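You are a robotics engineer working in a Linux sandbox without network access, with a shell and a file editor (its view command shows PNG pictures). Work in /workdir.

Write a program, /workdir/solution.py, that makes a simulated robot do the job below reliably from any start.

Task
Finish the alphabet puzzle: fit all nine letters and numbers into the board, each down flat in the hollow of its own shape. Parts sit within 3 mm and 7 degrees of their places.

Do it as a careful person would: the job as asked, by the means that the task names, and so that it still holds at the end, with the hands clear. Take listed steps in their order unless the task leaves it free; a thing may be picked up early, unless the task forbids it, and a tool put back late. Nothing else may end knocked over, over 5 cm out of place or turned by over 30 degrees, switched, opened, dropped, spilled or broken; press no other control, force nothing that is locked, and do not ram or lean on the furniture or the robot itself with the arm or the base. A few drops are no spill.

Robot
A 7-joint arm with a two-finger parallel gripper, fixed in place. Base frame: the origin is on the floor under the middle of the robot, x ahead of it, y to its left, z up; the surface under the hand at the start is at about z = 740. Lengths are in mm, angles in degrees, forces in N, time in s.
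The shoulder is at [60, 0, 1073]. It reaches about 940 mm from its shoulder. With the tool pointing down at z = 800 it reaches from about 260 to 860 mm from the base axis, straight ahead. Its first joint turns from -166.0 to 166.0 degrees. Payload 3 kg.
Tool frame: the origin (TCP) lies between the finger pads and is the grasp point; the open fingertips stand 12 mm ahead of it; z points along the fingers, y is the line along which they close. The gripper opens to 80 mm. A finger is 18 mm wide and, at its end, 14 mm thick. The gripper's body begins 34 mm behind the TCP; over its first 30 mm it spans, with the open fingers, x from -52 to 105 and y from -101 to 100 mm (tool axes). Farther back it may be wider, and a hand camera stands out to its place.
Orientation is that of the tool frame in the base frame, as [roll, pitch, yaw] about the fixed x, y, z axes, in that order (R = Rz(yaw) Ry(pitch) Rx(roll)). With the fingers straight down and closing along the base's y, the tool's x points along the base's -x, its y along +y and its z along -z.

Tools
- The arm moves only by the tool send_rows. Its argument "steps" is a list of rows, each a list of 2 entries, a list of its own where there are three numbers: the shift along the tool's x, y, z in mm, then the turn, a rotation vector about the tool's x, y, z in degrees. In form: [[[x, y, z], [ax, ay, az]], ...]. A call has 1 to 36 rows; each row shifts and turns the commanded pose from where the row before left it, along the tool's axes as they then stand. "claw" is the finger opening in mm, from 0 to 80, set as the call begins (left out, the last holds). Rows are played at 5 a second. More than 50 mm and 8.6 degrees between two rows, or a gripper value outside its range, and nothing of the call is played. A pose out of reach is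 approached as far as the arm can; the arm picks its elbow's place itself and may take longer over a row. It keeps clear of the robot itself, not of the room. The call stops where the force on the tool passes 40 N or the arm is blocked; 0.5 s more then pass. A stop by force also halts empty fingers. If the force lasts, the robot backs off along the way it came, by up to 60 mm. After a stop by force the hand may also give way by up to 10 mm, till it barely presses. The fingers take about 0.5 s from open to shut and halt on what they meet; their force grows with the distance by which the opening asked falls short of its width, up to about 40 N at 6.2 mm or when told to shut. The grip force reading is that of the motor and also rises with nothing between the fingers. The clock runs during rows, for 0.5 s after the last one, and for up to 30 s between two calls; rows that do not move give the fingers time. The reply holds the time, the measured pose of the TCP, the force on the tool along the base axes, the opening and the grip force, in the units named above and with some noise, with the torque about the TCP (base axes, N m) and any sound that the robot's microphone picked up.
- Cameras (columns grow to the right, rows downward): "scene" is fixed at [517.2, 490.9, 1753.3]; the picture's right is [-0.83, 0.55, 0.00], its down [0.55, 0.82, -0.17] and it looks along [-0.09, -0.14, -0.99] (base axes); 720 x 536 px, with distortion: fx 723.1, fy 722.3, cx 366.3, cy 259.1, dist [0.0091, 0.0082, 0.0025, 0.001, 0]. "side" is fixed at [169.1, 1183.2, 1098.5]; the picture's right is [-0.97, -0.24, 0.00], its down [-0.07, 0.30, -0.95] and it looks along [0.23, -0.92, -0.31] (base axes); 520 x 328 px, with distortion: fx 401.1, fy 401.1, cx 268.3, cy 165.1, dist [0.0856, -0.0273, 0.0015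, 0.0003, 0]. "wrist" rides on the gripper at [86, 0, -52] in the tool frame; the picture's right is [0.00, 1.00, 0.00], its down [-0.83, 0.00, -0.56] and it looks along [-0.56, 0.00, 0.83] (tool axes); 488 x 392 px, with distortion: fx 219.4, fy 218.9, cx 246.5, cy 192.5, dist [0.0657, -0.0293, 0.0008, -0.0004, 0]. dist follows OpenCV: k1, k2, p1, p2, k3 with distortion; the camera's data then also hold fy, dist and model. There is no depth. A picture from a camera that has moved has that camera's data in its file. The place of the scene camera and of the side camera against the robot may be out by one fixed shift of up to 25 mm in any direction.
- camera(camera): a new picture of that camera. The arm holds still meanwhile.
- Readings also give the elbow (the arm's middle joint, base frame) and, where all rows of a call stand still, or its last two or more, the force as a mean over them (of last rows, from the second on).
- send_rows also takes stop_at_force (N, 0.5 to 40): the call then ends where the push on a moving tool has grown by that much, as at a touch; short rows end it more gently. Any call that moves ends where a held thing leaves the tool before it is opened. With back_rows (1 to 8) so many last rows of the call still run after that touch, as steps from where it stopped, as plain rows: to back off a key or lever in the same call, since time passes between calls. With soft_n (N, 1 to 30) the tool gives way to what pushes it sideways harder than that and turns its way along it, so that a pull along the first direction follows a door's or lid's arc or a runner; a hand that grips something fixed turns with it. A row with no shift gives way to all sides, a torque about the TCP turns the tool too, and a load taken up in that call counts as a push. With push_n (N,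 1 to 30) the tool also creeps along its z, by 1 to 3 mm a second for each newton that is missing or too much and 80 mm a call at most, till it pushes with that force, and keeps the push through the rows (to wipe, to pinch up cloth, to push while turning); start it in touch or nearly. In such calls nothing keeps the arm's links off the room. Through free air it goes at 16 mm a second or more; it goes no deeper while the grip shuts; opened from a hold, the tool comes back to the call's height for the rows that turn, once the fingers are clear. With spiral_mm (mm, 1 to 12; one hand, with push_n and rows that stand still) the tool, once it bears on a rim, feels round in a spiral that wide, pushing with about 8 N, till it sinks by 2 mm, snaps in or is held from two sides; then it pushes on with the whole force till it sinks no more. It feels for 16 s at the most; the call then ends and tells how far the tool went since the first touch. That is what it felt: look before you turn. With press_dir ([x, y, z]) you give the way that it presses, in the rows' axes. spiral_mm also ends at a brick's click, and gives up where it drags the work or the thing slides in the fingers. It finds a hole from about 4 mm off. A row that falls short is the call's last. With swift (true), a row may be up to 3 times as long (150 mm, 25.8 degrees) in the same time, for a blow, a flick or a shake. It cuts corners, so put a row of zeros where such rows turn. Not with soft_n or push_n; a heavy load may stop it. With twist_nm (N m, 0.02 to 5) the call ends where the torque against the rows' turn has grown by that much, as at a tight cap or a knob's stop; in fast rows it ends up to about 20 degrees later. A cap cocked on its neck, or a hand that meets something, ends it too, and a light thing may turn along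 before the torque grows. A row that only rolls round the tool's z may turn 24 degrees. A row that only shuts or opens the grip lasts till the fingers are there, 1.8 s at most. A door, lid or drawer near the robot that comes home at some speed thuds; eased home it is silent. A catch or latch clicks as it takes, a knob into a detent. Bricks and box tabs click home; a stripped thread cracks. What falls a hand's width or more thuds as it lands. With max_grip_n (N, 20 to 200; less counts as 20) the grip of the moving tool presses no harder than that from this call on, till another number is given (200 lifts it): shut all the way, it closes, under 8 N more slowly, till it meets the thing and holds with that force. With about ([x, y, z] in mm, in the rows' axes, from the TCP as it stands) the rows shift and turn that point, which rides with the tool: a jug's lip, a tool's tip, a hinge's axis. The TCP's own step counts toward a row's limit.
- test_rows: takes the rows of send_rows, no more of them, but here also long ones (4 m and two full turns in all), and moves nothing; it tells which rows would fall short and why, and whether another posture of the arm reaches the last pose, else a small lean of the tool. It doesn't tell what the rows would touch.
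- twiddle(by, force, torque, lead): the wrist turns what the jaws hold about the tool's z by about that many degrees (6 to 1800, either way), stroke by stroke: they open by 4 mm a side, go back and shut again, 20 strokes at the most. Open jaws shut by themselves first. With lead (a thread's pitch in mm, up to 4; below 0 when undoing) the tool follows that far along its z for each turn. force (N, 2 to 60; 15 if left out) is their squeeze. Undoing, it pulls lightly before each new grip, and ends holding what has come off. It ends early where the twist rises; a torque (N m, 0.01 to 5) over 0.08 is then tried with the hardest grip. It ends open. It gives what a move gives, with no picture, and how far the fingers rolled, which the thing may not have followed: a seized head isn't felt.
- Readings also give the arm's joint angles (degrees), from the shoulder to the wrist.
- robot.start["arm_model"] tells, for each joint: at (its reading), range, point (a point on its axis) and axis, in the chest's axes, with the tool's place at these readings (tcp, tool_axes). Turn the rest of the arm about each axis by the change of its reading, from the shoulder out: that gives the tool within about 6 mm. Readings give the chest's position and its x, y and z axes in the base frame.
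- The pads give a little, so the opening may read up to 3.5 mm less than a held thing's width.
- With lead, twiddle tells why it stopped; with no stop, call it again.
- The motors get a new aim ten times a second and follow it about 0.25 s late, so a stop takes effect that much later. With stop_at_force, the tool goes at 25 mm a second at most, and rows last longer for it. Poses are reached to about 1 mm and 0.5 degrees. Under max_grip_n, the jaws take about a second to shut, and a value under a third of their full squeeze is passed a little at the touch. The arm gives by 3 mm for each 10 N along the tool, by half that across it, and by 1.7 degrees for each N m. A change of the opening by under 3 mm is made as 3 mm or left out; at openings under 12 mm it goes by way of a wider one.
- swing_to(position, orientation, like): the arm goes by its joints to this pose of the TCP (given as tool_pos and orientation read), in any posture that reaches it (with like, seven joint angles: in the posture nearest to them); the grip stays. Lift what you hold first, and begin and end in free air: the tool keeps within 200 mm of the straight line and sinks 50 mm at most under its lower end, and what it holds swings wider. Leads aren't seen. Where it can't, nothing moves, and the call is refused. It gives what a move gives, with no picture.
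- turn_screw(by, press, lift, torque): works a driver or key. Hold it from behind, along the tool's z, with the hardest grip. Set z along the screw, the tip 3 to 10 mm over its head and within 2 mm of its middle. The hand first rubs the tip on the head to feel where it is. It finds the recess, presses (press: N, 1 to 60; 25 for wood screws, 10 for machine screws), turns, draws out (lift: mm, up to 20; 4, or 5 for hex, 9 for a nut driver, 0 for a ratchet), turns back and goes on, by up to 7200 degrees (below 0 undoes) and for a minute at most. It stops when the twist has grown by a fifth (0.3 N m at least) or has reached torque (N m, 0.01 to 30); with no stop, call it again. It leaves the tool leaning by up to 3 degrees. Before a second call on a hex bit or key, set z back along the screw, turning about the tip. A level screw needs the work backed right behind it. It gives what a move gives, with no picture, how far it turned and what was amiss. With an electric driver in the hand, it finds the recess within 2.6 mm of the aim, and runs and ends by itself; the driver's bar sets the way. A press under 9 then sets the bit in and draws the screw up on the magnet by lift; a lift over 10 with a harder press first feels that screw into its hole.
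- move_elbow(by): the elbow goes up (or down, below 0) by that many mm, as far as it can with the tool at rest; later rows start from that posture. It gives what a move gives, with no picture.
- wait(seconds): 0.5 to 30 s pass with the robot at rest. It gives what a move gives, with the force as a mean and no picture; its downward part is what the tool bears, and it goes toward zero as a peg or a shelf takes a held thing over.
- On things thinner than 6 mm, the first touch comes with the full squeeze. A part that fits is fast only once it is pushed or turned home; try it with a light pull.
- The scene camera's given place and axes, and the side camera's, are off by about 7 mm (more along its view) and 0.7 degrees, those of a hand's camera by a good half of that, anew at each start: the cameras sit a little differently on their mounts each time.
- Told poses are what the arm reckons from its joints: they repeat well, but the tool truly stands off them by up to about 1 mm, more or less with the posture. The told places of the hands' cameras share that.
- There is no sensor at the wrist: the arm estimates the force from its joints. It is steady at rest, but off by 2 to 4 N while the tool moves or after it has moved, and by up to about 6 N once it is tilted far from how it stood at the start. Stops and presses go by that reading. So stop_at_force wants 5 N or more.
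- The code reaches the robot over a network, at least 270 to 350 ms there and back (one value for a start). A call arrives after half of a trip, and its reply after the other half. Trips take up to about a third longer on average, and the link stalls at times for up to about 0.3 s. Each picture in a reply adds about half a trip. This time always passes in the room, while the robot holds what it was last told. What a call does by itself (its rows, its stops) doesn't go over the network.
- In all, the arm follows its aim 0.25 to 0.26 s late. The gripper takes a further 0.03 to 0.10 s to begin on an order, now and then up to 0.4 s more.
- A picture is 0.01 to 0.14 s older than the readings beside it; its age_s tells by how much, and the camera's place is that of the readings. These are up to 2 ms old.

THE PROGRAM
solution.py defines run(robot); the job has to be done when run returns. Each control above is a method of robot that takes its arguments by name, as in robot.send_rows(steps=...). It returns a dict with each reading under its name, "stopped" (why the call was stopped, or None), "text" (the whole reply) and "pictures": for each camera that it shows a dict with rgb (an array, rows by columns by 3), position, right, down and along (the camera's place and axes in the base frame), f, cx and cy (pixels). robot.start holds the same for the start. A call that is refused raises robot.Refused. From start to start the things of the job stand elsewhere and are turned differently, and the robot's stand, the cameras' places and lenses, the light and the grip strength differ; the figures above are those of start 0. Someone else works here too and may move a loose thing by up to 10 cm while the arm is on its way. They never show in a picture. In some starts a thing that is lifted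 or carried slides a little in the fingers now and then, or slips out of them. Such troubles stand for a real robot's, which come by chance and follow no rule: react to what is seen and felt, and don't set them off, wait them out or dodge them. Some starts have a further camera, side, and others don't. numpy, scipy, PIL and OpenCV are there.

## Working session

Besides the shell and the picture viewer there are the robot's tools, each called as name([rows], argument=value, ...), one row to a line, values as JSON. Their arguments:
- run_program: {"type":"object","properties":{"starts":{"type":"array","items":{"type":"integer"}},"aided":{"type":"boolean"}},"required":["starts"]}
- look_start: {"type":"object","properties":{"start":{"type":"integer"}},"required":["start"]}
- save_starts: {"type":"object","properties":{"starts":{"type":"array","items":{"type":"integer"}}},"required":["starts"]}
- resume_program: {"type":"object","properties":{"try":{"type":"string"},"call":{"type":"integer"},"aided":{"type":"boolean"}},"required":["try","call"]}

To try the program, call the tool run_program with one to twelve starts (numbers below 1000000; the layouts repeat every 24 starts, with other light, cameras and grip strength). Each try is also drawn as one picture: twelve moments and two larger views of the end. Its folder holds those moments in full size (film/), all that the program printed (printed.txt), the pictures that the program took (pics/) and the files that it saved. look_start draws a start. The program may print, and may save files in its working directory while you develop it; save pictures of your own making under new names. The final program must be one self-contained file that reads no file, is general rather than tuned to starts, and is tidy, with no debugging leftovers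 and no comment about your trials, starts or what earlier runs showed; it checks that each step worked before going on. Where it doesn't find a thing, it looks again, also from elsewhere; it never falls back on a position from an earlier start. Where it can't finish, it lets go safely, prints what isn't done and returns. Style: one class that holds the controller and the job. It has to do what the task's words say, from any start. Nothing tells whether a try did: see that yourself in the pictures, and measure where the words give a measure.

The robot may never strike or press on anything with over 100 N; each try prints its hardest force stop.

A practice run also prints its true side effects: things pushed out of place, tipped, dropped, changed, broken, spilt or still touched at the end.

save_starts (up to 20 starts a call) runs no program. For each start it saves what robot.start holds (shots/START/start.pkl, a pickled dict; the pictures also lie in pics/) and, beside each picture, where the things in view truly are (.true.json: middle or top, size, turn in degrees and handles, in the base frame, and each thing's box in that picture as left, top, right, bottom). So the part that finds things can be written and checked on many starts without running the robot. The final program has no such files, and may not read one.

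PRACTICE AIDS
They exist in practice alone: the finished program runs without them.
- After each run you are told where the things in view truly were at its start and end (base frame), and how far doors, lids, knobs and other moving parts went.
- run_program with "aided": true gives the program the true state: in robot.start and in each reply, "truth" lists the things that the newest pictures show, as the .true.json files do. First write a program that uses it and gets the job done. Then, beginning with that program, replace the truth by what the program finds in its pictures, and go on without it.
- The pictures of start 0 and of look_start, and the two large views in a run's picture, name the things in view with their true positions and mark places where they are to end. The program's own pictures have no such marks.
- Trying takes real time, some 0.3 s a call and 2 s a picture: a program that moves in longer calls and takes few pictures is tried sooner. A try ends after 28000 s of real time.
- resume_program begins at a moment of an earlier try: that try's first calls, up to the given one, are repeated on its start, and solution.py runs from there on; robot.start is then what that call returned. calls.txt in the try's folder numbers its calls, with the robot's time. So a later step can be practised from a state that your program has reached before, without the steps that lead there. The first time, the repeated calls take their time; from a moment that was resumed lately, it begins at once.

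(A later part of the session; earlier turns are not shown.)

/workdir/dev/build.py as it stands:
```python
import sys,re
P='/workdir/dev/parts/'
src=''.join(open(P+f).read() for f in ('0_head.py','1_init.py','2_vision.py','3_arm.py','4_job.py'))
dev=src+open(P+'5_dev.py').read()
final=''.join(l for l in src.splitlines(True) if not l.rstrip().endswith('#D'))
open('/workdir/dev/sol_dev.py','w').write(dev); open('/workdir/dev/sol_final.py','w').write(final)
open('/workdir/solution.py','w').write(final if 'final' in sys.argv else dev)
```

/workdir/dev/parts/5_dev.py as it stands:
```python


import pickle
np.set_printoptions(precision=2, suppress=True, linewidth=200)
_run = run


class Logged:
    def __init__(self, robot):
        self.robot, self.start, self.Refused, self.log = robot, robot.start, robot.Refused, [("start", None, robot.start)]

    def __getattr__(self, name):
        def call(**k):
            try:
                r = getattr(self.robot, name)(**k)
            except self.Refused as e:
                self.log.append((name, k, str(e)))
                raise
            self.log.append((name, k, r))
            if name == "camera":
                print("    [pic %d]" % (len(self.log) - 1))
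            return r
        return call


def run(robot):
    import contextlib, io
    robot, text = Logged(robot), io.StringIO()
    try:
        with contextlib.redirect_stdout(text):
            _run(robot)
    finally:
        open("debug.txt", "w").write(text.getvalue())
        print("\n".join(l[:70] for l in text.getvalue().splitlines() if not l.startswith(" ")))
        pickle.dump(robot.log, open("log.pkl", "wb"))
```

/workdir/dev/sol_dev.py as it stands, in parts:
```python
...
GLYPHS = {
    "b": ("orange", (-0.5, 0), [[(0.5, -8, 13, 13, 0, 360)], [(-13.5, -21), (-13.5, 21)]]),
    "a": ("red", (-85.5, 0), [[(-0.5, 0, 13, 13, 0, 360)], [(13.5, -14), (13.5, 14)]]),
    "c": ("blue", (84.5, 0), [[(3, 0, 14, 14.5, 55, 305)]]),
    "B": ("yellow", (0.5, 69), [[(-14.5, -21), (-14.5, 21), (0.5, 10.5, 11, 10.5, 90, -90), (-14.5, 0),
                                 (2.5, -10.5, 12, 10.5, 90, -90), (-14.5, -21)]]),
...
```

```bash
cd /workdir/dev; python - <<'E'
import numpy as np, sol_final as S
D="""625 -7 -86 688 83 -86 693 -4 -86 699 -87 -87 618 78 -86 625 -7 -86 630 -92 -86 550 73 -86 555 -12 -86 561 -98 -86
434 484 -121 537 524 -121 493 449 -120 450 375 -121 477 558 -121 435 484 -121 391 411 -121 418 592 -121 374 519 -120 331 444 -121
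613 -59 -83 671 34 -83 681 -52 -83 692 -135 -84 603 26 -84 613 -58 -84 623 -144 -84 535 18 -83 544 -67 -83 554 -152 -83
596 -17 174 673 -95 173 588 -84 174 504 -76 174 681 -26 174 596 -17 174 511 -7 174 687 42 174 603 52 174 518 61 174
528 525 56 424 492 56 472 564 57 519 635 56 481 454 56 529 525 56 576 595 56 538 416 56 587 487 56 634 559 56
534 468 -45 522 577 -45 583 517 -45 643 457 -46 474 529 -45 534 469 -45 594 408 -45 425 481 -45 485 419 -45 546 359 -44
576 48 -93 649 130 -93 644 44 -93 640 -40 -93 580 134 -93 577 49 -93 571 -37 -92 511 137 -93 506 51 -93 503 -34 -93
486 548 -44 472 657 -45 534 596 -44 595 538 -44 425 608 -44 486 549 -44 547 489 -45 377 558 -45 438 499 -44 499 439 -44
592 148 -6 514 225 -6 600 216 -5 684 208 -6 507 156 -6 592 147 -6 677 139 -6 500 87 -6 585 78 -5 671 70 -6
431 499 -141 541 500 -142 473 444 -141 408 392 -141 498 552 -141 431 499 -141 364 446 -141 455 606 -141 387 553 -141 320 499 -141
388 582 -121 492 621 -121 447 547 -121 403 473 -121 432 656 -121 389 582 -121 344 509 -121 373 690 -121 328 617 -121 285 543 -121
703 0 12 606 49 11 690 68 12 772 84 12 620 -18 11 703 -1 10 786 17 12 635 -86 12 718 -67 12 802 -50 13"""
cells=np.array([S.GLYPHS[k][1] for k in "ABCabc123"])
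for n,l in enumerate(D.splitlines()):
    v=np.array(l.split(),float).reshape(10,3); t=np.radians(v[0,2]); R=np.array([[np.cos(t),-np.sin(t)],[np.sin(t),np.cos(t)]])
    print(1020+n,'worst mm %.1f'%np.linalg.norm(v[1:,:2]-v[0,:2]-cells@R.T,axis=1).max(),'worst deg',np.abs(v[1:,2]-v[0,2]).max())
E
sed -n 1,12p ../runs/018_start1030/calls.txt
cat > /workdir/solution.py <<'E'
def run(robot):
    print(robot.start["stopped"], robot.start["tool_pos"], robot.start["grip_width"])
E
```

```text
1020 worst mm 1.6 worst deg 1.0
1021 worst mm 1.9 worst deg 1.0
1022 worst mm 1.3 worst deg 1.0
1023 worst mm 1.6 worst deg 1.0
1024 worst mm 1.5 worst deg 1.0
1025 worst mm 1.7 worst deg 1.0
1026 worst mm 1.1 worst deg 1.0
1027 worst mm 1.3 worst deg 1.0
1028 worst mm 1.4 worst deg 1.0
1029 worst mm 1.5 worst deg 1.0
1030 worst mm 1.0 worst deg 0.0
1031 worst mm 1.6 worst deg 2.0
1 4.0 s send_rows
2 4.3 s camera
3 7.7 s send_rows
4 8.0 s camera
5 10.4 s send_rows
6 12.8 s send_rows
7 19.4 s send_rows
8 21.2 s send_rows
9 23.2 s send_rows
10 27.1 s send_rows
11 27.4 s camera
12 32.0 s send_rows
```

resume_program(try="018_start1030", call=8, aided=true)

```text
start 1030: the program ran to its end; ended at 21 s after 0 calls; force stops 1, the hardest at 50 N; side effects: none; picture: runs/019_start1030/film.png
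truly, at the start (base frame, mm): puzzle board middle [388.0, 583.0, 747.0], turned -121.0 degrees; pink capital letter middle [561.0, 449.0, 753.0], turned -80.0 degrees; yellow capital letter middle [169.0, 676.0, 753.0], turned -25.0 degrees; green capital letter middle [216.0, 854.0, 753.0], turned 95.0 degrees; red small letter middle [551.0, 309.0, 753.0], turned 20.0 degrees; orange small letter middle [103.0, 742.0, 753.0], turned -95.0 degrees; blue small letter middle [487.0, 375.0, 753.0], turned -155.0 degrees; purple number middle [193.0, 766.0, 753.0], turned 30.0 degrees; blue number middle [626.0, 384.0, 753.0], turned -20.0 degrees; red number middle [281.0, 790.0, 753.0], turned -65.0 degrees
truly, at the end (base frame, mm): puzzle board middle [389.0, 582.0, 747.0], turned -121.0 degrees; pink capital letter middle [561.0, 449.0, 753.0], turned -80.0 degrees; yellow capital letter middle [169.0, 676.0, 753.0], turned -25.0 degrees; green capital letter middle [216.0, 854.0, 753.0], turned 95.0 degrees; red small letter middle [551.0, 309.0, 753.0], turned 20.0 degrees; orange small letter middle [103.0, 742.0, 753.0], turned -95.0 degrees; blue small letter middle [487.0, 375.0, 753.0], turned -155.0 degrees; purple number middle [193.0, 766.0, 753.0], turned 30.0 degrees; blue number middle [626.0, 384.0, 753.0], turned -20.0 degrees; red number middle [281.0, 790.0, 753.0], turned -65.0 degrees; puzzle tray middle [562.0, 385.0, 746.0], turned -45.0 degrees; puzzle tray middle [192.0, 766.0, 746.0], turned -45.0 degrees
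stopped in row 5: the force on the tool changed by as much as was asked; the commanded pose now lies on the row's line, as far along as the tool got [395.8, 528.5, 766.4] 0.0
```

resume_program(try="017_start1015", call=8, aided=true)

```text
start 1015: the program ran to its end; ended at 22 s after 0 calls; force stops 1, the hardest at 40 N; side effects: none; picture: runs/020_start1015/film.png
truly, at the start (base frame, mm): puzzle board middle [540.0, 472.0, 747.0], turned -46.0 degrees; pink capital letter middle [755.0, 394.0, 753.0], turned -80.0 degrees; yellow capital letter middle [341.0, 565.0, 753.0], turned -25.0 degrees; green capital letter middle [388.0, 742.0, 753.0], turned 95.0 degrees; red small letter middle [747.0, 254.0, 753.0], turned 20.0 degrees; orange small letter middle [275.0, 631.0, 753.0], turned -95.0 degrees; blue small letter middle [682.0, 319.0, 753.0], turned -155.0 degrees; purple number middle [365.0, 655.0, 753.0], turned 30.0 degrees; blue number middle [821.0, 329.0, 753.0], turned -20.0 degrees; red number middle [453.0, 678.0, 753.0], turned -65.0 degrees; puzzle tray middle [364.0, 654.0, 746.0], turned -45.0 degrees; puzzle tray middle [757.0, 330.0, 746.0], turned -45.0 degrees
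truly, at the end (base frame, mm): puzzle board middle [540.0, 472.0, 747.0], turned -46.0 degrees; pink capital letter middle [755.0, 394.0, 753.0], turned -80.0 degrees; yellow capital letter middle [341.0, 565.0, 753.0], turned -25.0 degrees; green capital letter middle [388.0, 742.0, 753.0], turned 95.0 degrees; red small letter middle [747.0, 254.0, 753.0], turned 20.0 degrees; orange small letter middle [275.0, 631.0, 753.0], turned -95.0 degrees; blue small letter middle [682.0, 319.0, 753.0], turned -155.0 degrees; purple number middle [365.0, 655.0, 753.0], turned 30.0 degrees; blue number middle [821.0, 329.0, 753.0], turned -20.0 degrees; red number middle [453.0, 678.0, 753.0], turned -65.0 degrees; puzzle tray middle [757.0, 330.0, 746.0], turned -45.0 degrees; puzzle tray middle [364.0, 654.0, 746.0], turned -45.0 degrees
stopped in row 7: the force on the tool changed by as much as was asked; the commanded pose now lies on the row's line, as far along as the tool got [546.7, 420.2, 765.8] 0.0
```

resume_program(try="018_start1025", call=8, aided=true)

```text
start 1025: the program ran to its end; ended at 22 s after 0 calls; force stops 1, the hardest at 40 N; side effects: none; picture: runs/021_start1025/film.png
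truly, at the start (base frame, mm): puzzle board middle [534.0, 468.0, 747.0], turned -45.0 degrees; pink capital letter middle [760.0, 382.0, 753.0], turned -85.0 degrees; yellow capital letter middle [341.0, 565.0, 753.0], turned -25.0 degrees; green capital letter middle [388.0, 742.0, 753.0], turned 95.0 degrees; red small letter middle [738.0, 244.0, 753.0], turned 15.0 degrees; orange small letter middle [275.0, 631.0, 753.0], turned -95.0 degrees; blue small letter middle [680.0, 315.0, 753.0], turned -160.0 degrees; purple number middle [365.0, 655.0, 753.0], turned 30.0 degrees; blue number middle [819.0, 312.0, 753.0], turned -25.0 degrees; red number middle [453.0, 678.0, 753.0], turned -65.0 degrees; puzzle tray middle [364.0, 654.0, 746.0], turned -45.0 degrees
truly, at the end (base frame, mm): puzzle board middle [534.0, 468.0, 747.0], turned -45.0 degrees; pink capital letter middle [760.0, 382.0, 753.0], turned -85.0 degrees; yellow capital letter middle [341.0, 565.0, 753.0], turned -25.0 degrees; green capital letter middle [388.0, 742.0, 753.0], turned 95.0 degrees; red small letter middle [738.0, 244.0, 753.0], turned 15.0 degrees; orange small letter middle [275.0, 631.0, 753.0], turned -95.0 degrees; blue small letter middle [680.0, 315.0, 753.0], turned -160.0 degrees; purple number middle [365.0, 655.0, 753.0], turned 30.0 degrees; blue number middle [819.0, 312.0, 753.0], turned -25.0 degrees; red number middle [453.0, 678.0, 753.0], turned -65.0 degrees; puzzle tray middle [756.0, 319.0, 746.0], turned -50.0 degrees; puzzle tray middle [364.0, 654.0, 746.0], turned -45.0 degrees
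stopped in row 6: the force on the tool changed by as much as was asked; the commanded pose now lies on the row's line, as far along as the tool got [542.5, 416.7, 766.3] 0.0
```

```bash
cd /workdir/dev; python build.py final; md5sum ../solution.py ../runs/018_start1031/solution.py ../runs/017_start1008/solution.py; grep -c -E "#D|pickle|open\(|truth" ../solution.py; tail -22 ../solution.py; grep -c "held thing left" ../runs/01[78]_*/printed.txt | grep -v ":0"
```

```text
770508b4e08e4e54f1601ed3697c03c7  ../solution.py
770508b4e08e4e54f1601ed3697c03c7  ../runs/018_start1031/solution.py
770508b4e08e4e54f1601ed3697c03c7  ../runs/017_start1008/solution.py
0
                step(*args)
                return True
            except (RuntimeError, ValueError, self.robot.Refused) as trouble:
                print(f"{label}: {trouble}")
                self.recover()
        return False

    def run(self):
        if self.persist("Board", self.calibrate) and self.persist("Survey", self.survey):
            for _ in range(3):
                for name in sorted(self.shapes, key=lambda name: name in self.pieces):
                    if name not in self.seated:
                        self.persist(f"Piece {name}", self.transfer, self.shapes[name])
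                if self.persist("Last look", self.inspect) and len(self.seated) == len(self.shapes):
                    break
        self.rise(200)
        missing = [name for name in self.shapes if name not in self.seated]
        print("Not in their hollows: " + ", ".join(missing) if missing else "All nine pieces lie in their hollows.")


def run(robot):
    Puzzle(robot).run()
../runs/017_start1012/printed.txt:1
../runs/017_start1018/printed.txt:1
../runs/018_start1025/printed.txt:2
../runs/018_start1026/printed.txt:1
../runs/018_start1029/printed.txt:1
../runs/018_start1030/printed.txt:1
```

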